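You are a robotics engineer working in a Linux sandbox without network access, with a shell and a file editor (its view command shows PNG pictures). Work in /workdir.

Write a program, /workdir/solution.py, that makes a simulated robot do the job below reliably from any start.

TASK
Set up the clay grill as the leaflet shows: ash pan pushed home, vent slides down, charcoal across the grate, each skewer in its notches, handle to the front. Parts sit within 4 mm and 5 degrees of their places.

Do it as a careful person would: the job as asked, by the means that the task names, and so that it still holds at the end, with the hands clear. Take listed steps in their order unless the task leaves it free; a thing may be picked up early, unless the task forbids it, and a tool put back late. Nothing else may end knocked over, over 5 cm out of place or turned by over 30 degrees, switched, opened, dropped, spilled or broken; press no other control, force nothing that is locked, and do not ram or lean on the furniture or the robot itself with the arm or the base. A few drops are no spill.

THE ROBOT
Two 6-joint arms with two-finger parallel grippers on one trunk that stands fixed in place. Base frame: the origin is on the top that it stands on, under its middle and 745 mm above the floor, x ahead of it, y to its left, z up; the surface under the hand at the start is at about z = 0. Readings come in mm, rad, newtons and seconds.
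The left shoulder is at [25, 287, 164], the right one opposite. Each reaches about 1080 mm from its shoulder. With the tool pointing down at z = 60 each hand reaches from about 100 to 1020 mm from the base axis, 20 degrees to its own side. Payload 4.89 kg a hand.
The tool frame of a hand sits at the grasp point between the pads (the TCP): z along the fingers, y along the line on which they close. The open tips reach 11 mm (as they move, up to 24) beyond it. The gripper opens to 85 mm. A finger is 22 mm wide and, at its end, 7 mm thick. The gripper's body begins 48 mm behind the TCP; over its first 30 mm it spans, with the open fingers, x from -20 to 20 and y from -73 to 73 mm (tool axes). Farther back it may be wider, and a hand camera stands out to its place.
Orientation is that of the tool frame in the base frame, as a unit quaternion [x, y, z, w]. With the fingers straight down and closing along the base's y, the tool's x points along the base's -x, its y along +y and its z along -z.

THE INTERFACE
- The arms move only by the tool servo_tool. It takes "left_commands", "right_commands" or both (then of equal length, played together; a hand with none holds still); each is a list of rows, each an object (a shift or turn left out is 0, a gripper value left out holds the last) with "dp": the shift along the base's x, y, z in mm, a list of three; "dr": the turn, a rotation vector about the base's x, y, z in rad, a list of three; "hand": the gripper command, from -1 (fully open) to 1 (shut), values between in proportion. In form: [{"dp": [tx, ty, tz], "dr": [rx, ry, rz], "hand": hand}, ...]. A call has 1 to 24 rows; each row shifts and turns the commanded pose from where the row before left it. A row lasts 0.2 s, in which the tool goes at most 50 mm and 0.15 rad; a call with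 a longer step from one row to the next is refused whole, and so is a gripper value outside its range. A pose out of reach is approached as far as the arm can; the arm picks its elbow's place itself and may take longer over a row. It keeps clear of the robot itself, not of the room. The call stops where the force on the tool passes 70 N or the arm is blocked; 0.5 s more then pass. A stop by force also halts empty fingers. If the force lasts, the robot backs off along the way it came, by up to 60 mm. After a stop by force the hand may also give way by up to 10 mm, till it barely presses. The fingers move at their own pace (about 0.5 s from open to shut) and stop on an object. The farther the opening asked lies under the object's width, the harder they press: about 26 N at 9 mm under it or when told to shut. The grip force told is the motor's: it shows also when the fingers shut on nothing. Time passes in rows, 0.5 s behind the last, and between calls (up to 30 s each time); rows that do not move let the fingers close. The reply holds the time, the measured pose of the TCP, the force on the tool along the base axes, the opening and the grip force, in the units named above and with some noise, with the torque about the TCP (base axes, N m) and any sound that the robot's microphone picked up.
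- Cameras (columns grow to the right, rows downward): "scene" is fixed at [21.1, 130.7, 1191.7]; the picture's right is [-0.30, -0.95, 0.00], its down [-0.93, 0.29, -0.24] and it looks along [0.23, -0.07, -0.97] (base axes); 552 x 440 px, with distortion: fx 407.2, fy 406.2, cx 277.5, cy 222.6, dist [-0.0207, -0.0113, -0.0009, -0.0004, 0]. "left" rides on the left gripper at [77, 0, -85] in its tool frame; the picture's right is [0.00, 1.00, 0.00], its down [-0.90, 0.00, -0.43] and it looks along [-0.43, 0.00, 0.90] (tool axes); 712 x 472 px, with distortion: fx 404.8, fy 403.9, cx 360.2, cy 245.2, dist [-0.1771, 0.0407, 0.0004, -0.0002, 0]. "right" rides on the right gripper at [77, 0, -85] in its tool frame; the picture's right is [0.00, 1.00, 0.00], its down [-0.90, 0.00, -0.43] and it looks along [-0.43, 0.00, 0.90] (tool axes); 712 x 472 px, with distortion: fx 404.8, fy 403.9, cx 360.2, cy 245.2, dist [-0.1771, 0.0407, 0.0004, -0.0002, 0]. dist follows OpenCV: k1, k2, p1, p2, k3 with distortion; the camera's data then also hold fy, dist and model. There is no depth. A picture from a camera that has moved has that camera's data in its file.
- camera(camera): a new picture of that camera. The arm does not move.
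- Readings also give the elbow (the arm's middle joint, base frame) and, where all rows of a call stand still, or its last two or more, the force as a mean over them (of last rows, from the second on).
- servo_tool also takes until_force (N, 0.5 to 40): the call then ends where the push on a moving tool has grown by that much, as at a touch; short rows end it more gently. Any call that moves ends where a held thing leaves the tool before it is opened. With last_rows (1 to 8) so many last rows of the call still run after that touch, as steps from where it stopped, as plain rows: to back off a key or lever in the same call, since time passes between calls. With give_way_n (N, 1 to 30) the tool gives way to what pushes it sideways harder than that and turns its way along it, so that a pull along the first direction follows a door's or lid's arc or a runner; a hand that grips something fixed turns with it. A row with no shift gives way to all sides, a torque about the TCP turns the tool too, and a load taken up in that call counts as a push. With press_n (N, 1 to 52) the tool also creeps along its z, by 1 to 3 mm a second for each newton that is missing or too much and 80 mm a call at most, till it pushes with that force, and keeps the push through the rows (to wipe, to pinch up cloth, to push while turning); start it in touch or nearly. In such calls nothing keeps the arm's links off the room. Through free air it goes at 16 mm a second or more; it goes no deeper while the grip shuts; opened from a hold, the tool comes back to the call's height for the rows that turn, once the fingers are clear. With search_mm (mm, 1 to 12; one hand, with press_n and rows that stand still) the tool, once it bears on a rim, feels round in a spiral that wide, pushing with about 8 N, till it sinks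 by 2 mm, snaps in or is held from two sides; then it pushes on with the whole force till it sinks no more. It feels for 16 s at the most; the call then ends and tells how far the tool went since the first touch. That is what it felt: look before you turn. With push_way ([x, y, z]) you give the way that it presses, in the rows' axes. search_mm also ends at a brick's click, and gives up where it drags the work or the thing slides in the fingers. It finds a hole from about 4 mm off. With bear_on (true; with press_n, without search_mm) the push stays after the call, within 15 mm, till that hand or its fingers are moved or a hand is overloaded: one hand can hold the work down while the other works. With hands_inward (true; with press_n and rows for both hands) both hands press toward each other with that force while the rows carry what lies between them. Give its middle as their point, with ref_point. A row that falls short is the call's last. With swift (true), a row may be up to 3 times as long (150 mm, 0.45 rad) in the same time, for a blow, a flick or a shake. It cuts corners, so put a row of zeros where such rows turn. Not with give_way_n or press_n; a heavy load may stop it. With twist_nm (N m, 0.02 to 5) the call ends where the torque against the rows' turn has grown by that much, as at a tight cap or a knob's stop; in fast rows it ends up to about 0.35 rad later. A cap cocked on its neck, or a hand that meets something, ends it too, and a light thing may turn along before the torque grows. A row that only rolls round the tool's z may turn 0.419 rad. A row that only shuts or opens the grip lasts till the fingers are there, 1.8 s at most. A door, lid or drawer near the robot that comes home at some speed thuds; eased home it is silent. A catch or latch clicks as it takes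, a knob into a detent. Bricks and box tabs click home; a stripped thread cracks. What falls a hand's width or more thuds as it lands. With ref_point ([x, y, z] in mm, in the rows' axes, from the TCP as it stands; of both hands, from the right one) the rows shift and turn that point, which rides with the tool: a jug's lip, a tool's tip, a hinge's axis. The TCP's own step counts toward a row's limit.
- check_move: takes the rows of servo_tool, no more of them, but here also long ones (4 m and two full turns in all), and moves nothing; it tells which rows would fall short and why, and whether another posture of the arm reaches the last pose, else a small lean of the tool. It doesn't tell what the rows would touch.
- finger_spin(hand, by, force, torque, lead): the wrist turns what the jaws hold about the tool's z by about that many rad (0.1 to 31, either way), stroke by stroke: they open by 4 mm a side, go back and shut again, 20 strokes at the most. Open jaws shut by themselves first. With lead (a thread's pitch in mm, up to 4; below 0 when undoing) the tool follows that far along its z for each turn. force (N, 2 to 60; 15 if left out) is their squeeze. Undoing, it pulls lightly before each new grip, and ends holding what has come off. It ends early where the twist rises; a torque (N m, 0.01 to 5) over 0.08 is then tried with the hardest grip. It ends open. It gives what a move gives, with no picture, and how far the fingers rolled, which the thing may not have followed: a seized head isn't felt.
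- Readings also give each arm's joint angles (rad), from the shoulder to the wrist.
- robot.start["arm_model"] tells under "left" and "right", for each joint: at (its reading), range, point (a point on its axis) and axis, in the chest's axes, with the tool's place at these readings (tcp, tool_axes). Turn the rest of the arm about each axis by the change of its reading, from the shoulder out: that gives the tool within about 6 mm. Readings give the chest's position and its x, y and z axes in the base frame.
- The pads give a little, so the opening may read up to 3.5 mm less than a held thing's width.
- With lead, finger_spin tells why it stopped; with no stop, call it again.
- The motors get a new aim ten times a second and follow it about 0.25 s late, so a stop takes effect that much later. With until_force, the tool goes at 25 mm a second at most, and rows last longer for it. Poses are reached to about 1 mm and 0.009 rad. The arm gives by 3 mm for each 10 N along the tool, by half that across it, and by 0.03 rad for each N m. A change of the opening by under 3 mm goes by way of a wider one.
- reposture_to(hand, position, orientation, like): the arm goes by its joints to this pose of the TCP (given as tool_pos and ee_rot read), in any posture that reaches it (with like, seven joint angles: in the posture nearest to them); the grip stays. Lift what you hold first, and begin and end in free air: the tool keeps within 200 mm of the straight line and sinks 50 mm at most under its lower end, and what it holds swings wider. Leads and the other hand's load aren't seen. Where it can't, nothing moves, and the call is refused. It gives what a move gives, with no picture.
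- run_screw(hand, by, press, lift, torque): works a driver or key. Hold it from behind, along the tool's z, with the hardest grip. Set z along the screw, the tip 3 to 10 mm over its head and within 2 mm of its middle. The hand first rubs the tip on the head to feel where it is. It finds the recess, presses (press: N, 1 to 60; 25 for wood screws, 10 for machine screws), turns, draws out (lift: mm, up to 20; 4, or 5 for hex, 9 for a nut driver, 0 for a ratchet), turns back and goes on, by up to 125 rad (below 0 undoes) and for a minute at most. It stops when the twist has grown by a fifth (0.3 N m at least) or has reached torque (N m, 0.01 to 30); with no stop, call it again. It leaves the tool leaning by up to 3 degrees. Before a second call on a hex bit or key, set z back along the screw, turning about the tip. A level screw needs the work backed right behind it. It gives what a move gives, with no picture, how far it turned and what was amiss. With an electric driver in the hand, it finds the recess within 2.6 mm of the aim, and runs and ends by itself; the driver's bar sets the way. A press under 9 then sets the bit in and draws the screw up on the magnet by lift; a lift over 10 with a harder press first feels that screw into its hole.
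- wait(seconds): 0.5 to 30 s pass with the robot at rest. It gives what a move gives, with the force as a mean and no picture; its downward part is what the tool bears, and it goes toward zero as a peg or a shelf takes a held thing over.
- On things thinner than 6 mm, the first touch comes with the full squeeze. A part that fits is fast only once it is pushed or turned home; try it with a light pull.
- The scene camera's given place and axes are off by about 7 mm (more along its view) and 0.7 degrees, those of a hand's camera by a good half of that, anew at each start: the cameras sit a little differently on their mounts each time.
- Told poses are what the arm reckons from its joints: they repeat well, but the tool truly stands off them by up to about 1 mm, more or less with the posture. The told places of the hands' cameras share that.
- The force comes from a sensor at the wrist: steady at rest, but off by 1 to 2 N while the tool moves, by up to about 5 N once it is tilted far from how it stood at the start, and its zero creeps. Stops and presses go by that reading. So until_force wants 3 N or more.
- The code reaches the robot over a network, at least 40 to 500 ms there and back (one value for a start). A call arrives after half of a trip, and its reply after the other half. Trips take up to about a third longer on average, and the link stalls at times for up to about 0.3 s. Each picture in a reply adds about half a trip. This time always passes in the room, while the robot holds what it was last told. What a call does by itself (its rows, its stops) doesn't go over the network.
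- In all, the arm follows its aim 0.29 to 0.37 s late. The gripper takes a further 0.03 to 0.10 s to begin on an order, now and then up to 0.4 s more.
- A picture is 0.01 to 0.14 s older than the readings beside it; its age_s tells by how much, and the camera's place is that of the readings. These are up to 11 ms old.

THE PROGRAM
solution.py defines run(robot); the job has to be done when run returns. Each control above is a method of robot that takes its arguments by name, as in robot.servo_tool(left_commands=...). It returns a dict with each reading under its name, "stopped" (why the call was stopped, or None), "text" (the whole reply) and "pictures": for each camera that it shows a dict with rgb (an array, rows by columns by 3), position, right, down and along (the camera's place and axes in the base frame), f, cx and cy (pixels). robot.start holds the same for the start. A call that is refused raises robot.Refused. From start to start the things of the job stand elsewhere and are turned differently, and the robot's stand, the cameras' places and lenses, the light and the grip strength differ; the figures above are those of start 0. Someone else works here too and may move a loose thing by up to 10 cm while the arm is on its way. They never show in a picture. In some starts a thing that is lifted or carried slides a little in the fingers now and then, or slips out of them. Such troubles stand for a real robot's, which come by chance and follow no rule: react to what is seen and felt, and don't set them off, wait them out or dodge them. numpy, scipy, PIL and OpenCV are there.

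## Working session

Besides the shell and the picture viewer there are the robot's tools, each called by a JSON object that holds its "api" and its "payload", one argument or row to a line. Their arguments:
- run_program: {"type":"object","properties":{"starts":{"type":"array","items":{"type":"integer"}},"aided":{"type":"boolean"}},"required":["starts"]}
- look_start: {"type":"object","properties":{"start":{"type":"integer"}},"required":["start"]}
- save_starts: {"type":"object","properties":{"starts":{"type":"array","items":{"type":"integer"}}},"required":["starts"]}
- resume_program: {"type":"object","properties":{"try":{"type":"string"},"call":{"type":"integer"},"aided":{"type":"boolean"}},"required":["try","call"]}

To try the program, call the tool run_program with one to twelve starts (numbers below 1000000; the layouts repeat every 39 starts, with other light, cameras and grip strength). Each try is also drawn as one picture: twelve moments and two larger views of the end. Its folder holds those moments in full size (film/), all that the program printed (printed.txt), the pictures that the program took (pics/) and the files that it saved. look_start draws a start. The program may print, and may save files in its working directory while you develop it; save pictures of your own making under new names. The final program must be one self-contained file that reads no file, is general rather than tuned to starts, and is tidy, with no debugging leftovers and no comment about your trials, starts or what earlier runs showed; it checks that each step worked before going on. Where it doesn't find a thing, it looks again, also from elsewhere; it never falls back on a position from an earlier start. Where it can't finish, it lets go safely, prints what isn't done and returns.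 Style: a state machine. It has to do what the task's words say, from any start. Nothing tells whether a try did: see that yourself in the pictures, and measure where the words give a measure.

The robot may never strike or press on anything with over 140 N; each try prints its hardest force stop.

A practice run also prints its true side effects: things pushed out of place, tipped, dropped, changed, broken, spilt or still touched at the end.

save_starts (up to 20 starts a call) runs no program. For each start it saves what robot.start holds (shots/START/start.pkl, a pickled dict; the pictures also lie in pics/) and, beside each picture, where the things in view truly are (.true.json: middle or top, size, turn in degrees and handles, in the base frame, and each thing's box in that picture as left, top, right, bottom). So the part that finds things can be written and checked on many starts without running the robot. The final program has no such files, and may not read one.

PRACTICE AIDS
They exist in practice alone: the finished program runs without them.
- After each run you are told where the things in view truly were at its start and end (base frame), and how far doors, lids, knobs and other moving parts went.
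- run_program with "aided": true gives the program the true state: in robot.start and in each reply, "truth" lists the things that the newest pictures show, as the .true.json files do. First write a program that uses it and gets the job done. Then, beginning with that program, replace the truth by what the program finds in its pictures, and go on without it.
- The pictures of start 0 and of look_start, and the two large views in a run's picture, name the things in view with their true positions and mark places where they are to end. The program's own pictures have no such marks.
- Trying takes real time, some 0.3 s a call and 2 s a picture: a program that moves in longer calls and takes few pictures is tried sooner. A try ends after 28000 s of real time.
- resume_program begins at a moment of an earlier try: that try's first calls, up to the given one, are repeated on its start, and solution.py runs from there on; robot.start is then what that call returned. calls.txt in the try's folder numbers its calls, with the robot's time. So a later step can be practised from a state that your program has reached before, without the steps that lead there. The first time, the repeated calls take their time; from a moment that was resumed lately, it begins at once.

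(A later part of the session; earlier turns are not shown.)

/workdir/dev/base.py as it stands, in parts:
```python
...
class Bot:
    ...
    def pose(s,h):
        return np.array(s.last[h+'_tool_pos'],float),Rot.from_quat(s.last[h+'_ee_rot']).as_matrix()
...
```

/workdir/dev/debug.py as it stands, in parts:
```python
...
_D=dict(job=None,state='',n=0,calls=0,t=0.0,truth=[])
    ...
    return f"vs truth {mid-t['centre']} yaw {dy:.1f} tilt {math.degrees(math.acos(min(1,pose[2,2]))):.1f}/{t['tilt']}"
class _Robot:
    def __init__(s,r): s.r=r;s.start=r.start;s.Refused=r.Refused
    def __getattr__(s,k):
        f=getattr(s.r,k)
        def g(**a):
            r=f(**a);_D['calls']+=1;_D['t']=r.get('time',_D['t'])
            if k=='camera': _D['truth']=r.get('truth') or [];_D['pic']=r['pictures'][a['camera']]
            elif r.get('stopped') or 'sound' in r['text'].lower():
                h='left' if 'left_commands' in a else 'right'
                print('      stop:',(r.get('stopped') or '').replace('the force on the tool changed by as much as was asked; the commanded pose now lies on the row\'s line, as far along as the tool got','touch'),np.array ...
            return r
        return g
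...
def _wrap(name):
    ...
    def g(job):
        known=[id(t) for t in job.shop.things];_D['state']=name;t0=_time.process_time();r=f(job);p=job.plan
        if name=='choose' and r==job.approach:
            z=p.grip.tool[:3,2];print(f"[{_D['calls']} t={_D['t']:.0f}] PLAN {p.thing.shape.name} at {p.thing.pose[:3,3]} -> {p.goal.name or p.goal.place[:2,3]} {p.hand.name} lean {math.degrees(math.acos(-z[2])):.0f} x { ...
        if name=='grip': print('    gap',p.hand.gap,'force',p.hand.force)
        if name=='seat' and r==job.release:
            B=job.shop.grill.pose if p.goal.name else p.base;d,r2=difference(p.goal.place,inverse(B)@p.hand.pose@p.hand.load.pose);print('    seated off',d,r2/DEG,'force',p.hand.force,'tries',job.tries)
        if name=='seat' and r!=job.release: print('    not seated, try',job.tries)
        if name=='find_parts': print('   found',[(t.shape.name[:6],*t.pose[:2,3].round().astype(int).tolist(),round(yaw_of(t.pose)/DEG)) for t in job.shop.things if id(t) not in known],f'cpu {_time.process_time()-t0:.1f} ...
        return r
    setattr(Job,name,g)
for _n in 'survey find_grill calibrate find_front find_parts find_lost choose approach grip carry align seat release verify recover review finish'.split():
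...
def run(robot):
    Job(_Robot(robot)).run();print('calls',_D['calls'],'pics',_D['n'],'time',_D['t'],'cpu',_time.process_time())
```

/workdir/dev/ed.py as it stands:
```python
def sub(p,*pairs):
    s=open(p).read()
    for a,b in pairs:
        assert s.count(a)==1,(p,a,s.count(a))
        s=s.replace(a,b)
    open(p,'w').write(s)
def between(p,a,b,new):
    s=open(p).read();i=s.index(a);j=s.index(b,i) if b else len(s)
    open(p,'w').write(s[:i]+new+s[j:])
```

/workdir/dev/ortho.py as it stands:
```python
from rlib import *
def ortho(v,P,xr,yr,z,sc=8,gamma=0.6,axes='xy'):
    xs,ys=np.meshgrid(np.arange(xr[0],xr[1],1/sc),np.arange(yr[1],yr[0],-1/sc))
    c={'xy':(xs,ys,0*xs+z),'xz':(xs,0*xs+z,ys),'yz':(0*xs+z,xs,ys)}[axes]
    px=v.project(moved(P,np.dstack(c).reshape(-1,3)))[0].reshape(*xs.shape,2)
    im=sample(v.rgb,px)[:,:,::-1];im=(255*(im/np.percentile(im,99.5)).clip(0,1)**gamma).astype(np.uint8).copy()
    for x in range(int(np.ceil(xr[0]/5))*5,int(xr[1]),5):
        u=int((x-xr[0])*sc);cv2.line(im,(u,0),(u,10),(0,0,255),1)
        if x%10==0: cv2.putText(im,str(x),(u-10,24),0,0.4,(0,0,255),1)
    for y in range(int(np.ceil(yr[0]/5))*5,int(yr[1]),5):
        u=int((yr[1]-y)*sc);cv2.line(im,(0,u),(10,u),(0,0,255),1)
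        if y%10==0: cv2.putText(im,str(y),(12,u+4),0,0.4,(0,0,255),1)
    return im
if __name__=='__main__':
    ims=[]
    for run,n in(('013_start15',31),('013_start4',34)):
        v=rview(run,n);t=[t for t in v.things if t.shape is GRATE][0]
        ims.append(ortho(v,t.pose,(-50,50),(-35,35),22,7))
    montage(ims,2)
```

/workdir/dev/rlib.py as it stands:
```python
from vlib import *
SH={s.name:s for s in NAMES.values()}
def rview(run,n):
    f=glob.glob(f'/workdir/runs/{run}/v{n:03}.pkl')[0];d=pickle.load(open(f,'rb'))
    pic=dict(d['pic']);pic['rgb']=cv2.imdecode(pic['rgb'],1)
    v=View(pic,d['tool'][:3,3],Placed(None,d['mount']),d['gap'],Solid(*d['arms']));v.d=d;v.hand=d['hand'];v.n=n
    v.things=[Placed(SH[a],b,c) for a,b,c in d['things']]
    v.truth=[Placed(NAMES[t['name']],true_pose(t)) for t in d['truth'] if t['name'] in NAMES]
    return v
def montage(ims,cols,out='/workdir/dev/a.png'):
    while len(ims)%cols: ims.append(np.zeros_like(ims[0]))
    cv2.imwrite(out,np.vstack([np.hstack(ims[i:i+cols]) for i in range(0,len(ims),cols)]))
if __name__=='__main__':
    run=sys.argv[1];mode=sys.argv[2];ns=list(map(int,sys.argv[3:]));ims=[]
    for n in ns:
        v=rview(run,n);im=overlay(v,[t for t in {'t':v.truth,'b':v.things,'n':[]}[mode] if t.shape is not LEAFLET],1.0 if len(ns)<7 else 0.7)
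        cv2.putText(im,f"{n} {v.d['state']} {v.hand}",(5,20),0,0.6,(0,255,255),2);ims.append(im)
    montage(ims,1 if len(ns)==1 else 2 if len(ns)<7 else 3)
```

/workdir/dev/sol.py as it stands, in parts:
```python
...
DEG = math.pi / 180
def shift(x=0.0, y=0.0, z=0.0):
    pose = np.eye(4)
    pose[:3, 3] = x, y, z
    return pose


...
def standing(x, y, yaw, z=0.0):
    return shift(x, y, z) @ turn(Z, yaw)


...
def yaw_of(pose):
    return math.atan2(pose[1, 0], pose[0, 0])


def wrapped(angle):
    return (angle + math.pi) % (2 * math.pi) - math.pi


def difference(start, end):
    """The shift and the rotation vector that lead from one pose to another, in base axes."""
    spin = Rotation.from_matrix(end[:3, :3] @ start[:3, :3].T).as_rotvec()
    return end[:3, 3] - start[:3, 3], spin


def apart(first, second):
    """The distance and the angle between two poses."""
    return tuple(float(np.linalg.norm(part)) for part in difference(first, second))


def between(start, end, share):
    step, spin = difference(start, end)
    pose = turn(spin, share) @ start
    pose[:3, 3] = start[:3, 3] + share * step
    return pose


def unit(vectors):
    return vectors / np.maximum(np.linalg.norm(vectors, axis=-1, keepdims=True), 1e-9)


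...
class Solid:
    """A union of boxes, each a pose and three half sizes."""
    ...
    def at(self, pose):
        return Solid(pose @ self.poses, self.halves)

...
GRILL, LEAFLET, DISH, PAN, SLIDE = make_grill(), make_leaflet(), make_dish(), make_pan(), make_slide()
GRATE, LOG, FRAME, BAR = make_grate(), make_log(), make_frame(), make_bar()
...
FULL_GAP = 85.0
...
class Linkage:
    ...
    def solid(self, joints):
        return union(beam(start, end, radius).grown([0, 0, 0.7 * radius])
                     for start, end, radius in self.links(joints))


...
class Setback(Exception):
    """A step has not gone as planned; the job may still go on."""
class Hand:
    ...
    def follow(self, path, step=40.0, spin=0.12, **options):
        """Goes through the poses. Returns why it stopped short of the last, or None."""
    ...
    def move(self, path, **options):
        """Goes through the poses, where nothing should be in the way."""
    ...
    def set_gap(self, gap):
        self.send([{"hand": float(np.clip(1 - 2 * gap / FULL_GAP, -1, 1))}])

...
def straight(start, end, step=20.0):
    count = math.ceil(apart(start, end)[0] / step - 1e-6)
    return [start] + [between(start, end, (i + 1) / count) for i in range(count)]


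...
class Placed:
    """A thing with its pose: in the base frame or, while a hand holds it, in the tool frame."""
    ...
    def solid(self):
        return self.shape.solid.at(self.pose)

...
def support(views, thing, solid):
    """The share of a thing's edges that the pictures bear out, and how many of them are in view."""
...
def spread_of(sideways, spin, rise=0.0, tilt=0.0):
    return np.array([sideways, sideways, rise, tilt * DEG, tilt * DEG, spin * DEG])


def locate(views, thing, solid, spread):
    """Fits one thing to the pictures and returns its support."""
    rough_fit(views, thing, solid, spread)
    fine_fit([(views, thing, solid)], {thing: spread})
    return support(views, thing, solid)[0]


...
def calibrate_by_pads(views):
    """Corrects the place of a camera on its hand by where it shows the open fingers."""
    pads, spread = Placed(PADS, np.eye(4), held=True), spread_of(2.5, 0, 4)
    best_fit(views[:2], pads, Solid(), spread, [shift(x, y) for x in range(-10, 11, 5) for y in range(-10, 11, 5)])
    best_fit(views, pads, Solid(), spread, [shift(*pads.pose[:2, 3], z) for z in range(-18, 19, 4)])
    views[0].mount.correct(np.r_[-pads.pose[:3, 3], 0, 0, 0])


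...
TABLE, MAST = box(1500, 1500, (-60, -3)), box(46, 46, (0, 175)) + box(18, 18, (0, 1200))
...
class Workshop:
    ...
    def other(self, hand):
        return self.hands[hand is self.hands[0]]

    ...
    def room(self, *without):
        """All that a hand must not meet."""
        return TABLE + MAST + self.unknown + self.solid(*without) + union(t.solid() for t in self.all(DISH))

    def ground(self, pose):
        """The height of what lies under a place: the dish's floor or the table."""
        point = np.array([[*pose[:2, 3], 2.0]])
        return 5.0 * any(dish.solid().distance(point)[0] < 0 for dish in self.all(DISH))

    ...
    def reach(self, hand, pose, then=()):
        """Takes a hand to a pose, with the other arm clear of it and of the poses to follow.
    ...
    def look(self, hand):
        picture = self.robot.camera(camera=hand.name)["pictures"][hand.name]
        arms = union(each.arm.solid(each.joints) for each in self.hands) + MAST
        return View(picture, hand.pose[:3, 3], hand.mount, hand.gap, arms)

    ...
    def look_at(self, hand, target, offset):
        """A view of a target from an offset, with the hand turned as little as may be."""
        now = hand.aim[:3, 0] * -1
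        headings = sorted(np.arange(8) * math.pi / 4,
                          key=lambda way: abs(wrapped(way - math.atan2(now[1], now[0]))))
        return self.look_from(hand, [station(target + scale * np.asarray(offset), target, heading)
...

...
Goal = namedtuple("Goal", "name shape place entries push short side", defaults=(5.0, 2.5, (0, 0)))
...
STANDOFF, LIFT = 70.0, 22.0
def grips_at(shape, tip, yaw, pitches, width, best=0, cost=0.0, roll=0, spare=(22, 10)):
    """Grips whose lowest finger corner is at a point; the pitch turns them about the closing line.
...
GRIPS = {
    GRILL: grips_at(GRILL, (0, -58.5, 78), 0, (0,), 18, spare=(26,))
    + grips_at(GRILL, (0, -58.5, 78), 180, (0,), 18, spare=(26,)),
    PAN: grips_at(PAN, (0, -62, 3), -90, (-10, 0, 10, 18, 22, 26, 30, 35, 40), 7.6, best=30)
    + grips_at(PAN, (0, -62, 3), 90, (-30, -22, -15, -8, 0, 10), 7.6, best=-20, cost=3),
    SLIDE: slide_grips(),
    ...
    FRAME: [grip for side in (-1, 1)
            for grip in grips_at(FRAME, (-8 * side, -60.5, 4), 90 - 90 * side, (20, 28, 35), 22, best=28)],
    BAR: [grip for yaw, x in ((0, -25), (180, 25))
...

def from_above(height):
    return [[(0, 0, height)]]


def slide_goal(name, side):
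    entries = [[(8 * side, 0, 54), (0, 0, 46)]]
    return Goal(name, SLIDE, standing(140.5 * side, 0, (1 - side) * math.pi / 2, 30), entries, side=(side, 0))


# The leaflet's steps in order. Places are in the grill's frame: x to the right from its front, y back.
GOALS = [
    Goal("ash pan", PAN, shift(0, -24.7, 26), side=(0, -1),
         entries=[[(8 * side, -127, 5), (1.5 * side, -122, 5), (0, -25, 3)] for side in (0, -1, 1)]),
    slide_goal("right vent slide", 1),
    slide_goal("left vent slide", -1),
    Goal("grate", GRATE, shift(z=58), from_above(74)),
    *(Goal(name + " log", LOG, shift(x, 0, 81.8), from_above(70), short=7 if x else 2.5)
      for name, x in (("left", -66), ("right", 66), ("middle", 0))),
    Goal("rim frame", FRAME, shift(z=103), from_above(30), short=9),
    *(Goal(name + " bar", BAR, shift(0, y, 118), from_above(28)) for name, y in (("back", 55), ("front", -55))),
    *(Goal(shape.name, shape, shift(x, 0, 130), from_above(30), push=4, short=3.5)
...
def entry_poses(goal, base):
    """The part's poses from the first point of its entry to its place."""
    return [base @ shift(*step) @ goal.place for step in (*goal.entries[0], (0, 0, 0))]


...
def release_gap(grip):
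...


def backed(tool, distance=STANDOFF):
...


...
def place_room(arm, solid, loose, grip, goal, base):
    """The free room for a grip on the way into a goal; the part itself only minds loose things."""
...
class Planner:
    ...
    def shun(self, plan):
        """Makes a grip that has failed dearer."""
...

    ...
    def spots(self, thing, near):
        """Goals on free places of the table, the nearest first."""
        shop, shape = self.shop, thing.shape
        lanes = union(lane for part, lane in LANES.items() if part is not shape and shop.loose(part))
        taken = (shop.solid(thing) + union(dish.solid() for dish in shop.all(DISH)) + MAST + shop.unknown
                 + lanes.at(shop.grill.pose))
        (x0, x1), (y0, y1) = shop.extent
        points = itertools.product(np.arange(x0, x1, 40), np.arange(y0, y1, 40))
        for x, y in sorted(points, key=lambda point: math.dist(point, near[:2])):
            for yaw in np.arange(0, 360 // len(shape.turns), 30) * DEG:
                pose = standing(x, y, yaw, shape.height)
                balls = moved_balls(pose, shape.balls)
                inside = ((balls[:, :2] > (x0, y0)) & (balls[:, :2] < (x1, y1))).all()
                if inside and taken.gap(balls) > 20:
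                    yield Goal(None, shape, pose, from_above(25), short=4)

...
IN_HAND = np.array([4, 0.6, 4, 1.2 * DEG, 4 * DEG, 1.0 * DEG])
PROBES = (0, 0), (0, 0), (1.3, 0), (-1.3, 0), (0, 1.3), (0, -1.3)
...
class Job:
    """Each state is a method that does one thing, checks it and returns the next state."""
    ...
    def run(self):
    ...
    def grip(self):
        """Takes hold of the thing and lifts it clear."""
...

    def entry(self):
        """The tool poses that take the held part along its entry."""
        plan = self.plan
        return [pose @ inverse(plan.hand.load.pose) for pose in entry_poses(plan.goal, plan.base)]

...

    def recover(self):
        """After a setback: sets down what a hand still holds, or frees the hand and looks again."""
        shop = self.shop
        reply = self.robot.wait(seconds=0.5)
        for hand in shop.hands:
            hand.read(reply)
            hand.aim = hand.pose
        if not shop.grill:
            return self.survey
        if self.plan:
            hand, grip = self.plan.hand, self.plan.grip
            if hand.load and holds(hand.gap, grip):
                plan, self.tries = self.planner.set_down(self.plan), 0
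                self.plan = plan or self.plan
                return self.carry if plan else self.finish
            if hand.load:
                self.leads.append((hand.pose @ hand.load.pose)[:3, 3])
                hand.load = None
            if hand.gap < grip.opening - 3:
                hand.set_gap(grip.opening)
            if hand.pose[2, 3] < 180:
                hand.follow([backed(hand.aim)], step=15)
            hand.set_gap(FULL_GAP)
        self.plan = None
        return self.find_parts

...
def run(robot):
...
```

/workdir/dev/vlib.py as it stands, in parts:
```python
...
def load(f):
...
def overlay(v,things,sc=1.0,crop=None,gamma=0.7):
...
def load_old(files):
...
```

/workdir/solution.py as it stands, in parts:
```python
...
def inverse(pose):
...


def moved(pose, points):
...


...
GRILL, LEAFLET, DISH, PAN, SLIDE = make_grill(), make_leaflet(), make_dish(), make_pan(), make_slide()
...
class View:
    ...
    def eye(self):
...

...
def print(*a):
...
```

```bash
cd /workdir/dev; ls ../runs/006_start1/*.pkl | xargs -n1 basename | tr '\n' ' '; cat > o1.py <<'E'
from ortho import *
V,M,T=load_old([(f'/workdir/runs/006_start1/slot_0{i}.pkl','right') for i in (4,5,6)])
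g=[t for t in T if t.shape is GRILL][0];print(g.pose)
for v in V: print(v.tag,moved(inverse(g.pose),v.eye()))
montage([overlay(v,[],1.0) for v in V],2)
E
python3 o1.py; grep -n "slot" ../runs/006_start1/solution.py | head
```

```text
gap_18.pkl gap_19.pkl gap_20.pkl gap_21.pkl gap_22.pkl gap_23.pkl gap_24.pkl gap_25.pkl hand_90.pkl hand_91.pkl hand_92.pkl hand_93.pkl in_07.pkl in_08.pkl in_09.pkl leaf_15.pkl leaf_16.pkl leaf_17.pkl pock_10.pkl pock_11.pkl pock_12.pkl pock_13.pkl pock_14.pkl rail_00.pkl rail_01.pkl rail_02.pkl rail_03.pkl slot_04.pkl slot_05.pkl slot_06.pkl 68:    # slot
69:    shot('left','slot',W(0,-95,50),-4.7,40)
70:    shot('left','slot',W(-60,-95,60),-4.7,30,0)
71:    shot('left','slot',W(60,-95,60),-4.7,30,0)Traceback (most recent call last):
  File "/workdir/dev/o1.py", line 2, in <module>
    V,M,T=load_old([(f'/workdir/runs/006_start1/slot_0{i}.pkl','right') for i in (4,5,6)])
          ~~~~~~~~^^^^^^^^^^^^^^^^^^^^^^^^^^^^^^^^^^^^^^^^^^^^^^^^^^^^^^^^^^^^^^^^^^^^^^^^
  File "/workdir/dev/vlib.py", line 67, in load_old
    for t in d['truth']:
             ~^^^^^^^^^
TypeError: 'NoneType' object is not iterable
```

View /workdir/dev/a.png

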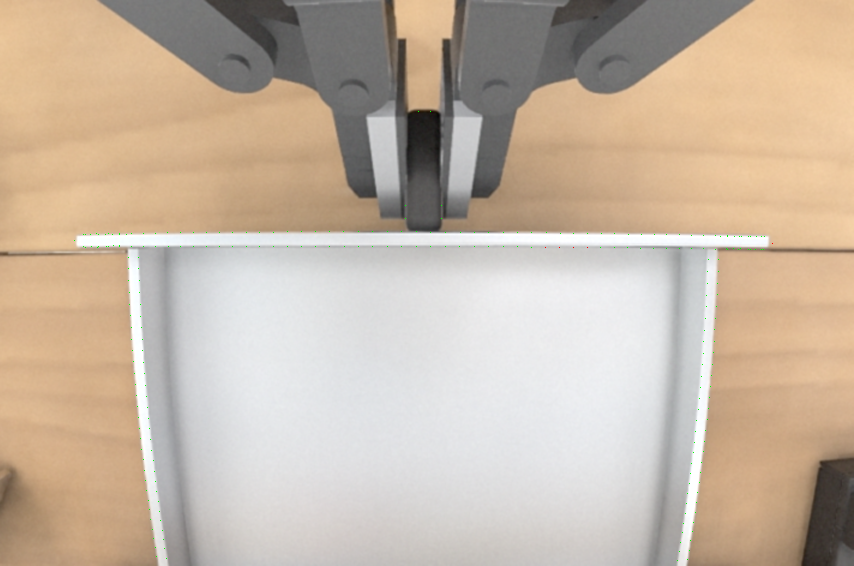

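```bash
cd /workdir/dev; sed -i "s/for t in d\['truth'\]:$/for t in d['truth'] or []:/" vlib.py; cat > o1.py <<'E'
from ortho import *
V,M,T=load_old([(f'/workdir/runs/006_start1/slot_0{i}.pkl','left') for i in (4,5,6)])
V2,M,T=load_old([('/workdir/runs/005_start1/grill_15.pkl','left')])
g=[t for t in T if t.shape is GRILL][0];print(g.pose)
for v in V: print(v.tag,moved(inverse(g.pose),v.eye()))
montage([overlay(v,[],1.0) for v in V+V2],2)
E
python3 o1.py
```

```text
[[ -0.09   1.     0.   467.  ]
 [ -1.    -0.09   0.    40.  ]
 [  0.     0.     1.     0.  ]
 [  0.     0.     0.     1.  ]]
slot_04 [   1.95 -208.37   64.85]
slot_05 [ -58.96 -203.75   94.99]
slot_06 [  62.07 -202.86   95.69]
```

View /workdir/dev/a.png

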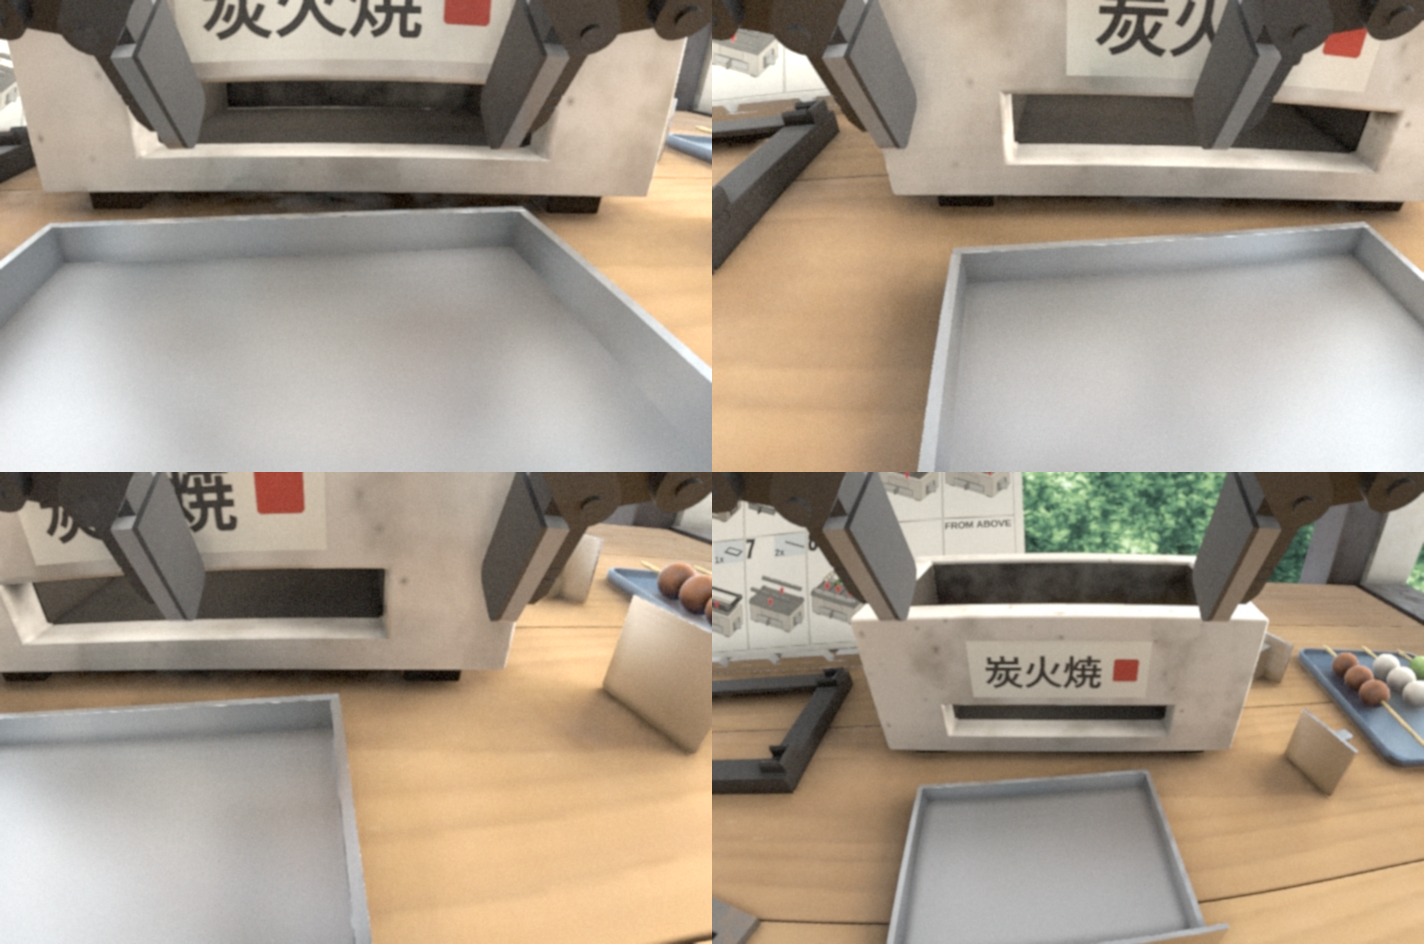

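```bash
cd /workdir/dev; cat > o1.py <<'E'
from ortho import *
V,M,T=load_old([(f'/workdir/runs/006_start1/slot_0{i}.pkl','left') for i in (4,5,6)])
V2,M2,T=load_old([('/workdir/runs/005_start1/grill_15.pkl','left')])
g=[t for t in T if t.shape is GRILL][0]
calibrate_by_pads(V);print(M['left'].pose[:3,3]);M2['left'].pose=M['left'].pose
ims=[]
for v,xr in((V[1],(-95,-45)),(V[2],(45,95)),(V[1],(45,95)),(V[2],(-95,-45)),(V[0],(-95,-45)),(V[0],(-25,25))):
    ims.append(ortho(v,g.pose,xr,(5,65),-67.5,9,0.9,'xz'))
montage(ims,3)
E
python3 o1.py
```

```text
[ 77.58  -2.72 -82.59]
```

View /workdir/dev/a.png

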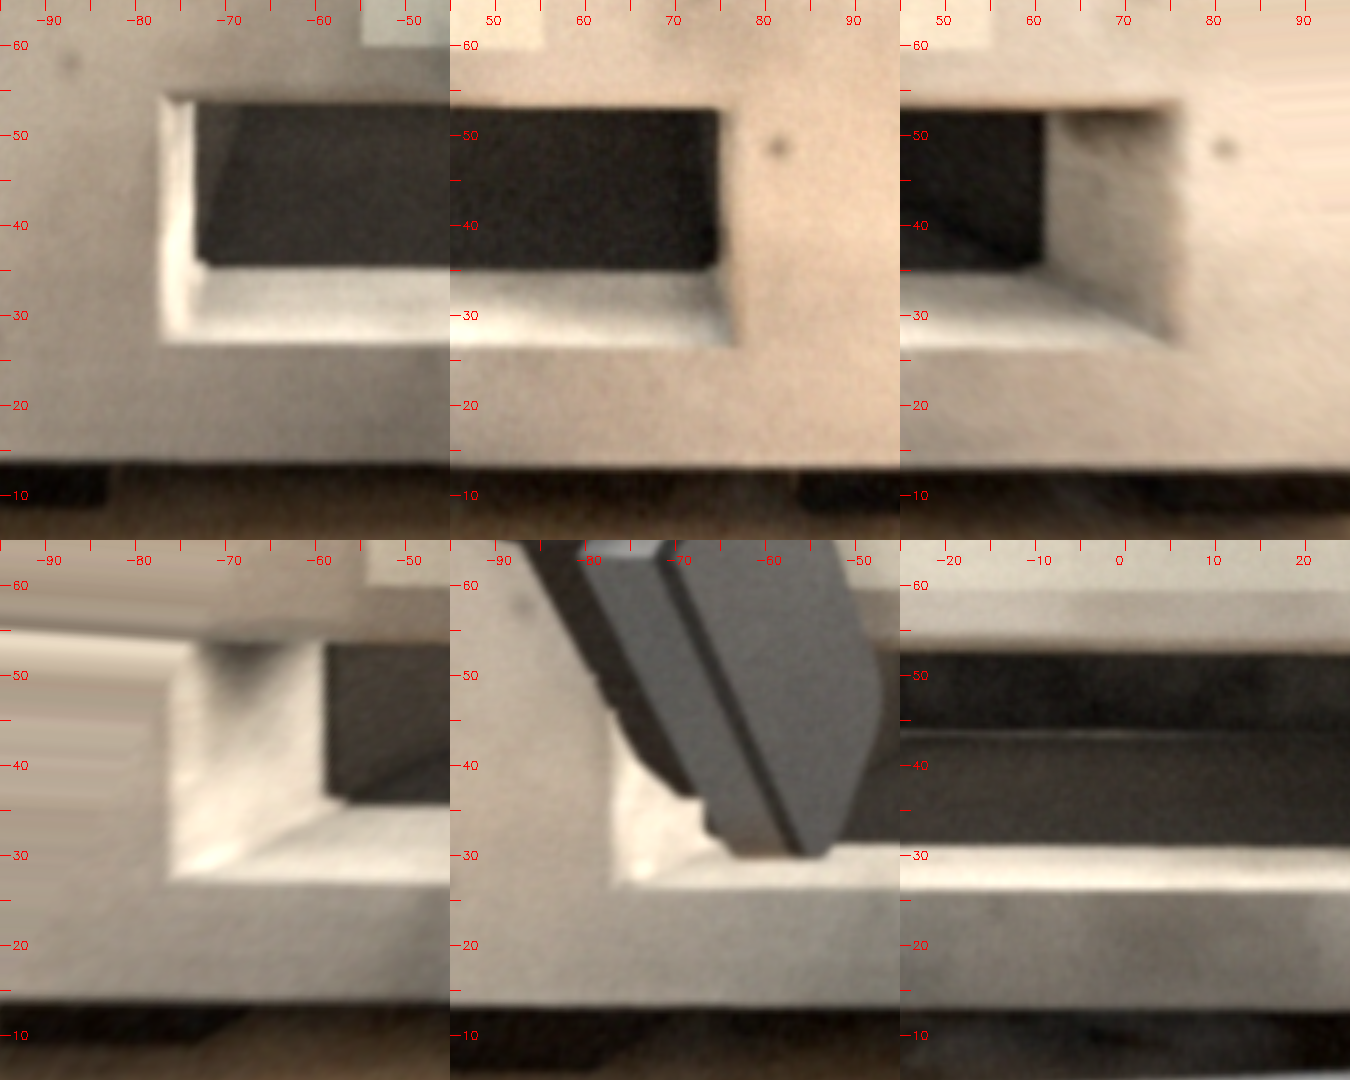

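```bash
cd /workdir/dev
grep -n -A14 "PLAN rim" ../runs/015_start18/log.txt | cut -c1-220; ls ../runs/007_start1 ../runs/008_start1 | tr '\n' ' '
```

```text
119:[321 t=538] PLAN rim frame at [397.8 328.    0. ] -> rim frame right lean 28 x [ 0.9 -0.   0.5] open 44 cost 7.6 cpu 0.6
120-    fit v[76] rim frame s=0.98 last=[0.98, 499.46] d=[ 0.5 -0.7  0.8] r=[ 0.   0.  -0.1] vs truth [-0.8  0.3  0.3] yaw -0.2 tilt 0.0/0
121-    fit v[76, 77] rim frame s=0.98 last=[0.99, 350.0] d=[ 0.1 -0.2  0.2] r=[ 0.  0. -0.] vs truth [-0.6  0.1  0.5] yaw -0.3 tilt 0.0/0
122-    gap 21.8 force [-0.2  0.4 -4.6]
123-    fit v[78] rim frame held s=0.82 last=[0.82, 148.0] d=[-3.2 -0.2 -3.3] r=[1.4 0.4 1.4] vs truth [-1.3 -4.9 17.3] yaw -0.2 tilt 2.4/8
124-    fit v[79] rim frame held s=0.76 last=[0.76, 167.62] d=[-8.1 -0.2 -3.6] r=[0.5 0.2 0.1] vs truth [ -2.9 -13.   16.1] yaw -0.6 tilt 1.0/10
125-    fit v[80] rim frame held s=0.80 last=[0.8, 162.57] d=[-5.4  0.1  0.9] r=[ 2.9 -0.5 -1.6] vs truth [ -2.5 -14.3  13.7] yaw -0.0 tilt 2.8/10
126-      stop: stopped in row 6 (right hand): touch [-1.9 -2.1 -2. ] []
127-    not seated, try 1
128-    fit v[81] rim frame held s=0.76 last=[0.76, 170.55] d=[-4.4  1.2  1. ] r=[ 3.  -0.4 -3.1] vs truth [ -2.6 -12.3  13.6] yaw -0.1 tilt 1.5/12
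129-      stop: stopped in row 2 (right hand): the held thing left the tool; the commanded pose is now the measured one [-0.2  1.6  0.8] []
130-Setback: the right hand stopped on its way: stopped in row 2 (right hand): the held thing left the tool; the commanded pose is now the measured one
131-Not to be seen: rim frame
132-   found [] cpu 11.0
133-Not done: rim frame, back bar, front bar, dumpling skewer, leek skewer, meatball skewer
../runs/007_start1: ash_0.pkl ash_0.png ash_1.pkl ash_1.png calls.txt char_0.pkl char_0.png char_1.pkl char_1.png clay_0.pkl clay_0.png clay_1.pkl clay_1.png film film.png fire-b_0.pkl fire-b_0.png fire-b_1.pkl fire-b_1.png fire_0.pkl fire_0.png fire_1.pkl fire_1.png meat_0.pkl meat_0.png meat_1.pkl meat_1.png notch_0.pkl notch_0.png notch_1.pkl notch_1.png pics printed.txt rim_0.pkl rim_0.png rim_1.pkl rim_1.png solution.py vent_0.pkl vent_0.png vent_1.pkl vent_1.png x.pkl x.png y.pkl y.png  ../runs/008_start1: calls.txt chk.pkl film film.png pics printed.txt solution.py 
```

```bash
cd /workdir/dev; python3 rlib.py 015_start18 b 77 78 80 81; grep -n -i "rim" ../runs/007_start1/printed.txt | cut -c1-250 | head -12; grep -n -i -A3 "rim" ../runs/007_start1/solution.py | head -30
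```

```text
46:## rim gap 22.1 24.7 [-0.5, -0.6, 0.9]
48:## rim dF [-0.2 -0.3 -5.2] dT [ 0.06  0.17 -0.02] 22.1 [-0.31, -0.35, -4.39]
49:## [{'name': 'rim frame', 'centre': [450.0, 368.0, 52.0], 'size': [258.0, 143.0, 25.0], 'yaw': 91.0, 'tilt': 0, 'foot_top_z': [40.0, 65.0]}]
72:    r=b.snap('left','x');r=b.snap('scene','y');t=[t for t in r['truth'] if t['name']=='rim frame'][0]
73:    test('left','rim',t['centre'][:2],t['yaw'],(0,60.5,2),180,0,22,45)
74-    test('left','clay',(467.1,39.4),-94.7,(0,-58.5,115-40),0,0,18,45,lift=25)
75-    b.move('left',[400,60,220]);b.move('left',[400,400,300],DOWN)
76-    test('right','meat',(449,-251),-95,(0,-60,10),90,0,4,22)
```

View /workdir/dev/a.png

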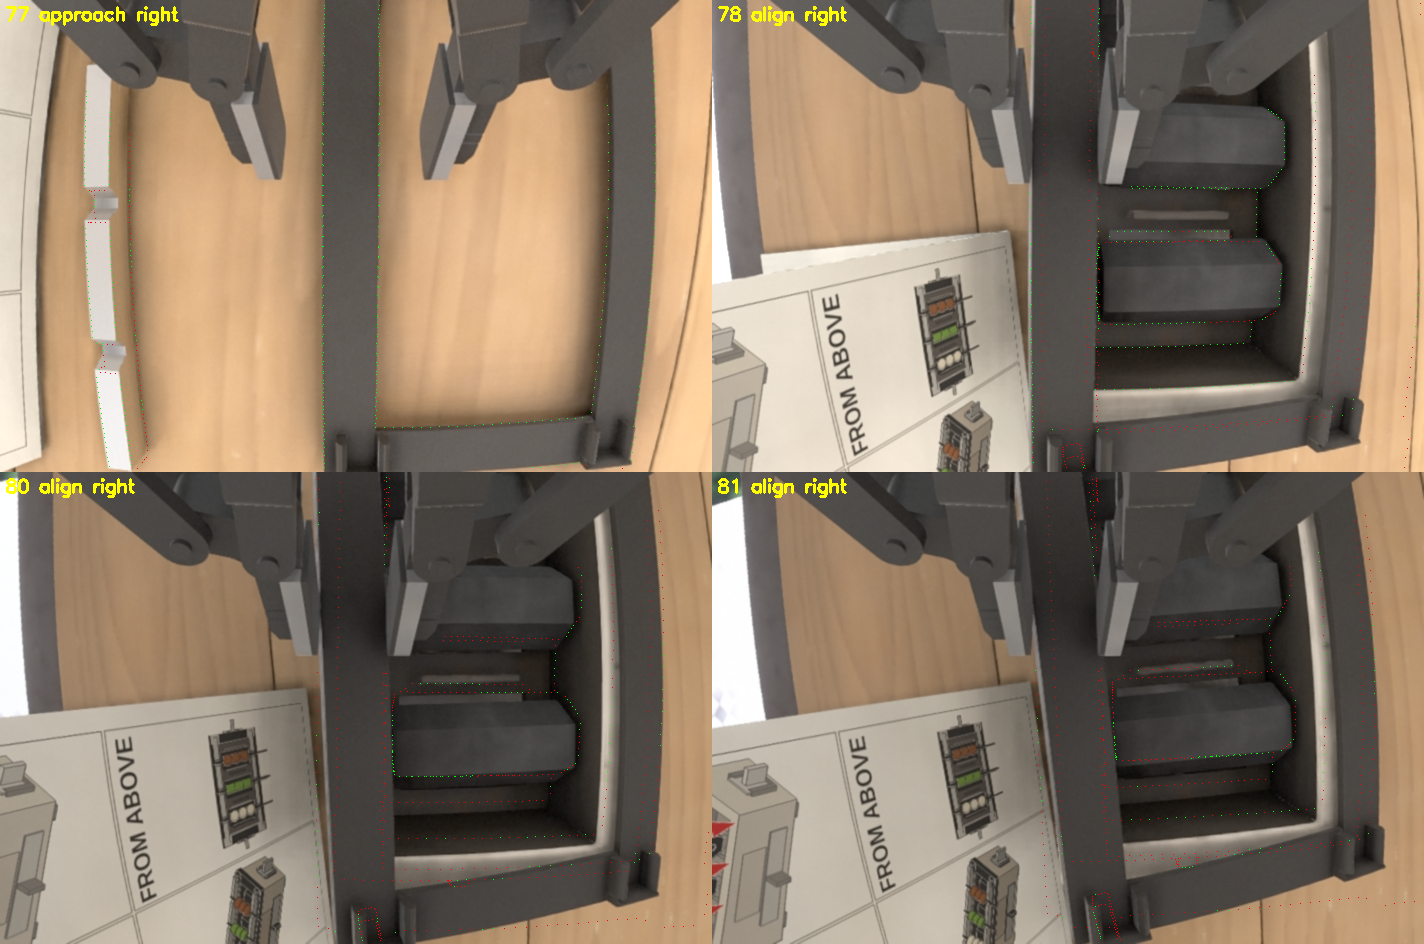

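```bash
cd /workdir/dev; cat > /tmp/p.py <<'E'
import sys;sys.path.insert(0,'/workdir/dev')
from ed import *
P='/workdir/dev/src/62_plan.py'
sub(P,('''    GRILL: grips_at(GRILL, (0, -58.5, 78), 0, (0,), 18, spare=(26,))
    + grips_at(GRILL, (0, -58.5, 78), 180, (0,), 18, spare=(26,)),
''',''),
('''grips_at(FRAME, (-8 * side, -60.5, 4), 90 - 90 * side, (20, 28, 35), 22, best=28)],''',
 '''grips_at(FRAME, (-24 * side, -60.5, 3.5), 90 - 90 * side, (0,), 22)],'''))
between(P,'def from_above','    slide_goal("right','''def from_above(height):
    return [[shift(z=height), shift()]]


def slide_goal(name, side):
    entries = [[shift(8 * side, 0, 54), shift(z=46), shift()]]
    return Goal(name, SLIDE, standing(140.5 * side, 0, (1 - side) * math.pi / 2, 30), entries, side=(side, 0))


def pan_entry(side):
    """The slot is hardly wider than the pan: one corner goes in first and rests on its wall, then the other."""
    corner = (72, -8, 5), (72, 7, 5), (77, 7, 5), (77, 8, 0)
    return [*(standing(side * x, depth - 67.5, side * yaw * DEG, 5) @ shift(-75 * side, -47.3)
              for x, depth, yaw in corner), shift(0, -95, 5), shift(0, -25, 2), shift(z=1.5)]


# The leaflet's steps in order. Places are in the grill's frame: x to the right from its front, y back.
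GOALS = [
    Goal("ash pan", PAN, shift(0, -24.7, 26), [pan_entry(-1), pan_entry(1)], push=6, side=(0, -1)),
''')
sub(P,('''    return [base @ shift(*step) @ goal.place for step in (*goal.entries[0], (0, 0, 0))]''',
'''    return [base @ step @ goal.place for step in goal.entries[0]]'''),
('from_above(30), short=9)','from_above(30), short=9.5)'))
J='/workdir/dev/src/70_job.py'
between(J,'    def entry(self)','    def recover','''    def base(self):
        """The frame in which the plan's goal is given."""
        return self.shop.bed() if self.plan.goal.name else np.eye(4)

    def entry(self):
        """The tool poses that take the held part along its entry."""
        plan = self.plan
        return [pose @ inverse(plan.hand.load.pose) for pose in entry_poses(plan.goal, self.base())]

    def carry(self):
        if not self.shop.reach(self.plan.hand, self.entry()[0], self.entry()):
            raise Setback(f"there is no way to carry the {self.plan.goal.shape.name}")
        return self.align

    def align(self):
        """Measures the part in the hand and the grill under it, until the part stands true before its entry."""
        shop, (_, thing, hand, grip, goal, *_) = self.shop, self.plan
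        for _ in range(3 if goal.name else 0):
            views, believed = [shop.look(hand)], hand.load.pose
            for scale in (1, 3):
                hand.load.pose = believed
                if locate(views, hand.load, shop.solid(), scale * IN_HAND) > 0.7:
                    break
            else:
                hand.load.pose = believed
                self.planner.shun(self.plan)
                raise Setback(f"the {thing.shape.name} is not seen in the hand")
            shop.follow_grill(views, 0.6, hand.load.solid().at(hand.pose))
            held = grip._replace(tool=inverse(hand.load.pose))
            if place_room(hand.arm, shop.room(), MAST, held, goal, self.base())[0] < -2:
                raise Setback(f"the {thing.shape.name} has slid too far in the fingers")
            distance, angle = apart(hand.aim, self.entry()[0])
            hand.move(self.entry()[:1], step=8, spin=0.05)
            if distance < 2.5 and angle < 2 * DEG:
                break
        return self.seat

    def seat(self):
        """Moves the part along its entry until it meets something, which should be its place."""
        hand, goal = self.plan.hand, self.plan.goal
        probe = shift(*self.base()[:3, :2] @ PROBES[self.tries])
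        *way, home = [probe @ pose for pose in self.entry()]
        inward = unit(home[:3, 3] - way[-1][:3, 3])
        way.append(shift(*-(goal.short + 6) * inward) @ home)
        stop = hand.follow(way, step=4, until_force=goal.push)
        if not stop:
            hand.follow([shift(*2.5 * inward) @ home], step=1.5, until_force=goal.push)
        short = (home[:3, 3] - hand.pose[:3, 3]) @ inward
        if short < goal.short:
            return self.release
        self.tries += 1
        way = [pose for pair in zip(way, way[1:]) for pose in straight(*pair, 6)[:-1]]
        passed = np.argmin([apart(pose, hand.pose)[0] for pose in way])
        hand.move(way[:max(passed, 1)][::-1], step=12)
        if self.tries == len(PROBES):
            self.planner.shun(self.plan)
            raise Setback(f"the {goal.shape.name} stays {short:.0f} mm short of its place")
        return self.align

    def release(self):
        shop, (_, thing, hand, grip, goal, *_) = self.shop, self.plan
        thing.pose = self.base() @ goal.place
        hand.load = None
        shop.things.append(thing)
        hand.set_gap(release_gap(grip))
        hand.move([backed(hand.aim, 25)], step=8)
        hand.move([backed(hand.aim, STANDOFF - 25)])
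        return self.verify if goal.name else self.choose

    def verify(self):
        """Looks whether the part sits in its place."""
        shop, (_, thing, hand, _, goal, *_) = self.shop, self.plan
        hand.set_gap(FULL_GAP)
        views = [shop.look(hand)]
        offset = shop.grill.pose[:3, :3] @ (*np.multiply(goal.side, 120), 200)
        views += shop.look_at(hand, thing.pose[:3, 3], offset)
        shop.follow_grill(views, 3)
        thing.pose = place = shop.bed() @ goal.place
        backing = locate(views, thing, shop.solid(thing), spread_of(1.2, 1, 1, 0.7))
        distance, angle = apart(thing.pose, place)
        shop.seated[goal.name] = thing
        return self.choose

''')
W='/workdir/dev/src/60_workshop.py'
sub(W,('''    def ground(self, pose):''','''    def crown(self):
        """The rim frame once it covers the grill's rim, till then the grill."""
        return self.seated.get("rim frame", self.grill)

    def bed(self):
        """The grill's frame, as the part that bears the next ones gives it."""
        pose = self.crown().pose
        yaw = yaw_of(self.grill.pose)
        return standing(*pose[:2, 3], yaw + wrapped(2 * (yaw_of(pose) - yaw)) / 2)

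    def follow_grill(self, views, spread, cover=Solid()):
        """Fits the grill anew, with all that is seated in it, and returns the support."""
        crown = self.crown()
        copy = Placed(crown.shape, crown.pose)
        backing = locate(views, copy, self.solid(crown) + cover, spread_of(spread, spread / 2))
        if backing > 0.7:
            change = copy.pose @ inverse(crown.pose)
            for thing in (self.grill, *self.seated.values()):
                thing.pose = change @ thing.pose
        return backing

    def ground(self, pose):'''))
D='/workdir/dev/debug.py'
sub(D,("B=job.shop.grill.pose if p.goal.name else p.base;","B=job.base();"),
("        if name=='seat' and r!=job.release: print('    not seated, try',job.tries)\n","""        if name=='seat' and r!=job.release: print('    not seated, try',job.tries)
        if name=='verify' and p.goal.name:
            d,r2=difference(p.goal.place,inverse(job.shop.grill.pose)@p.thing.pose);print('    VERIFY',p.goal.name,d,r2/DEG,r.__name__)
"""),
("np.array(r[h+'_wrist_force']),[l","np.array(r[h+'_wrist_force']),'at',_where(r,h),[l"),
("class _Robot:","""def _where(r,h):
    j=_D['job']
    try:
        T=shift(*r[h+'_tool_pos']);T[:3,:3]=Rotation.from_quat(r[h+'_ee_rot']).as_matrix()
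        d,r2=difference(j.plan.goal.place,inverse(j.base())@T@j.plan.hand.load.pose);return f'{d} {r2/DEG}'
    except Exception: return ''
class _Robot:"""),
("    Job(_Robot(robot)).run();","    _D['job']=Job(_Robot(robot));_D['job'].run();"))
E
python3 /tmp/p.py; echo 'del GOALS[1:7]' > only.py; sed -i 's/from_above(25), short=4)/from_above(25), short=4)/' src/62_plan.py; cd ..; dev/build.sh dev/debug.py dev/only.py; cd dev; OMP_NUM_THREADS=1 python3 -c "
from sol import *
print({s.name:len(g) for s,g in GRIPS.items()})
for p in entry_poses(GOALS[0],np.eye(4)): print(moved(p,[(-75,72,0),(75,72,0),(0,-62,0)]).round(1).tolist())
"
```

```text
{'ash pan': 30, 'vent slide': 56, 'grate': 22, 'log': 64, 'rim frame': 8, 'notched bar': 32, 'dumpling skewer': 103, 'leek skewer': 104, 'meatball skewer': 103}
[[-72.0, -75.5, 31.0], [77.4, -88.6, 31.0], [-9.0, -215.5, 31.0]]
[[-72.0, -60.5, 31.0], [77.4, -73.6, 31.0], [-9.0, -200.5, 31.0]]
[[-77.0, -60.5, 31.0], [72.4, -73.6, 31.0], [-14.0, -200.5, 31.0]]
[[-77.0, -59.5, 31.0], [73.0, -59.5, 31.0], [-2.0, -193.5, 31.0]]
[[-75.0, -47.7, 31.0], [75.0, -47.7, 31.0], [0.0, -181.7, 31.0]]
[[-75.0, 22.3, 28.0], [75.0, 22.3, 28.0], [0.0, -111.7, 28.0]]
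[[-75.0, 47.3, 27.5], [75.0, 47.3, 27.5], [0.0, -86.7, 27.5]]
```

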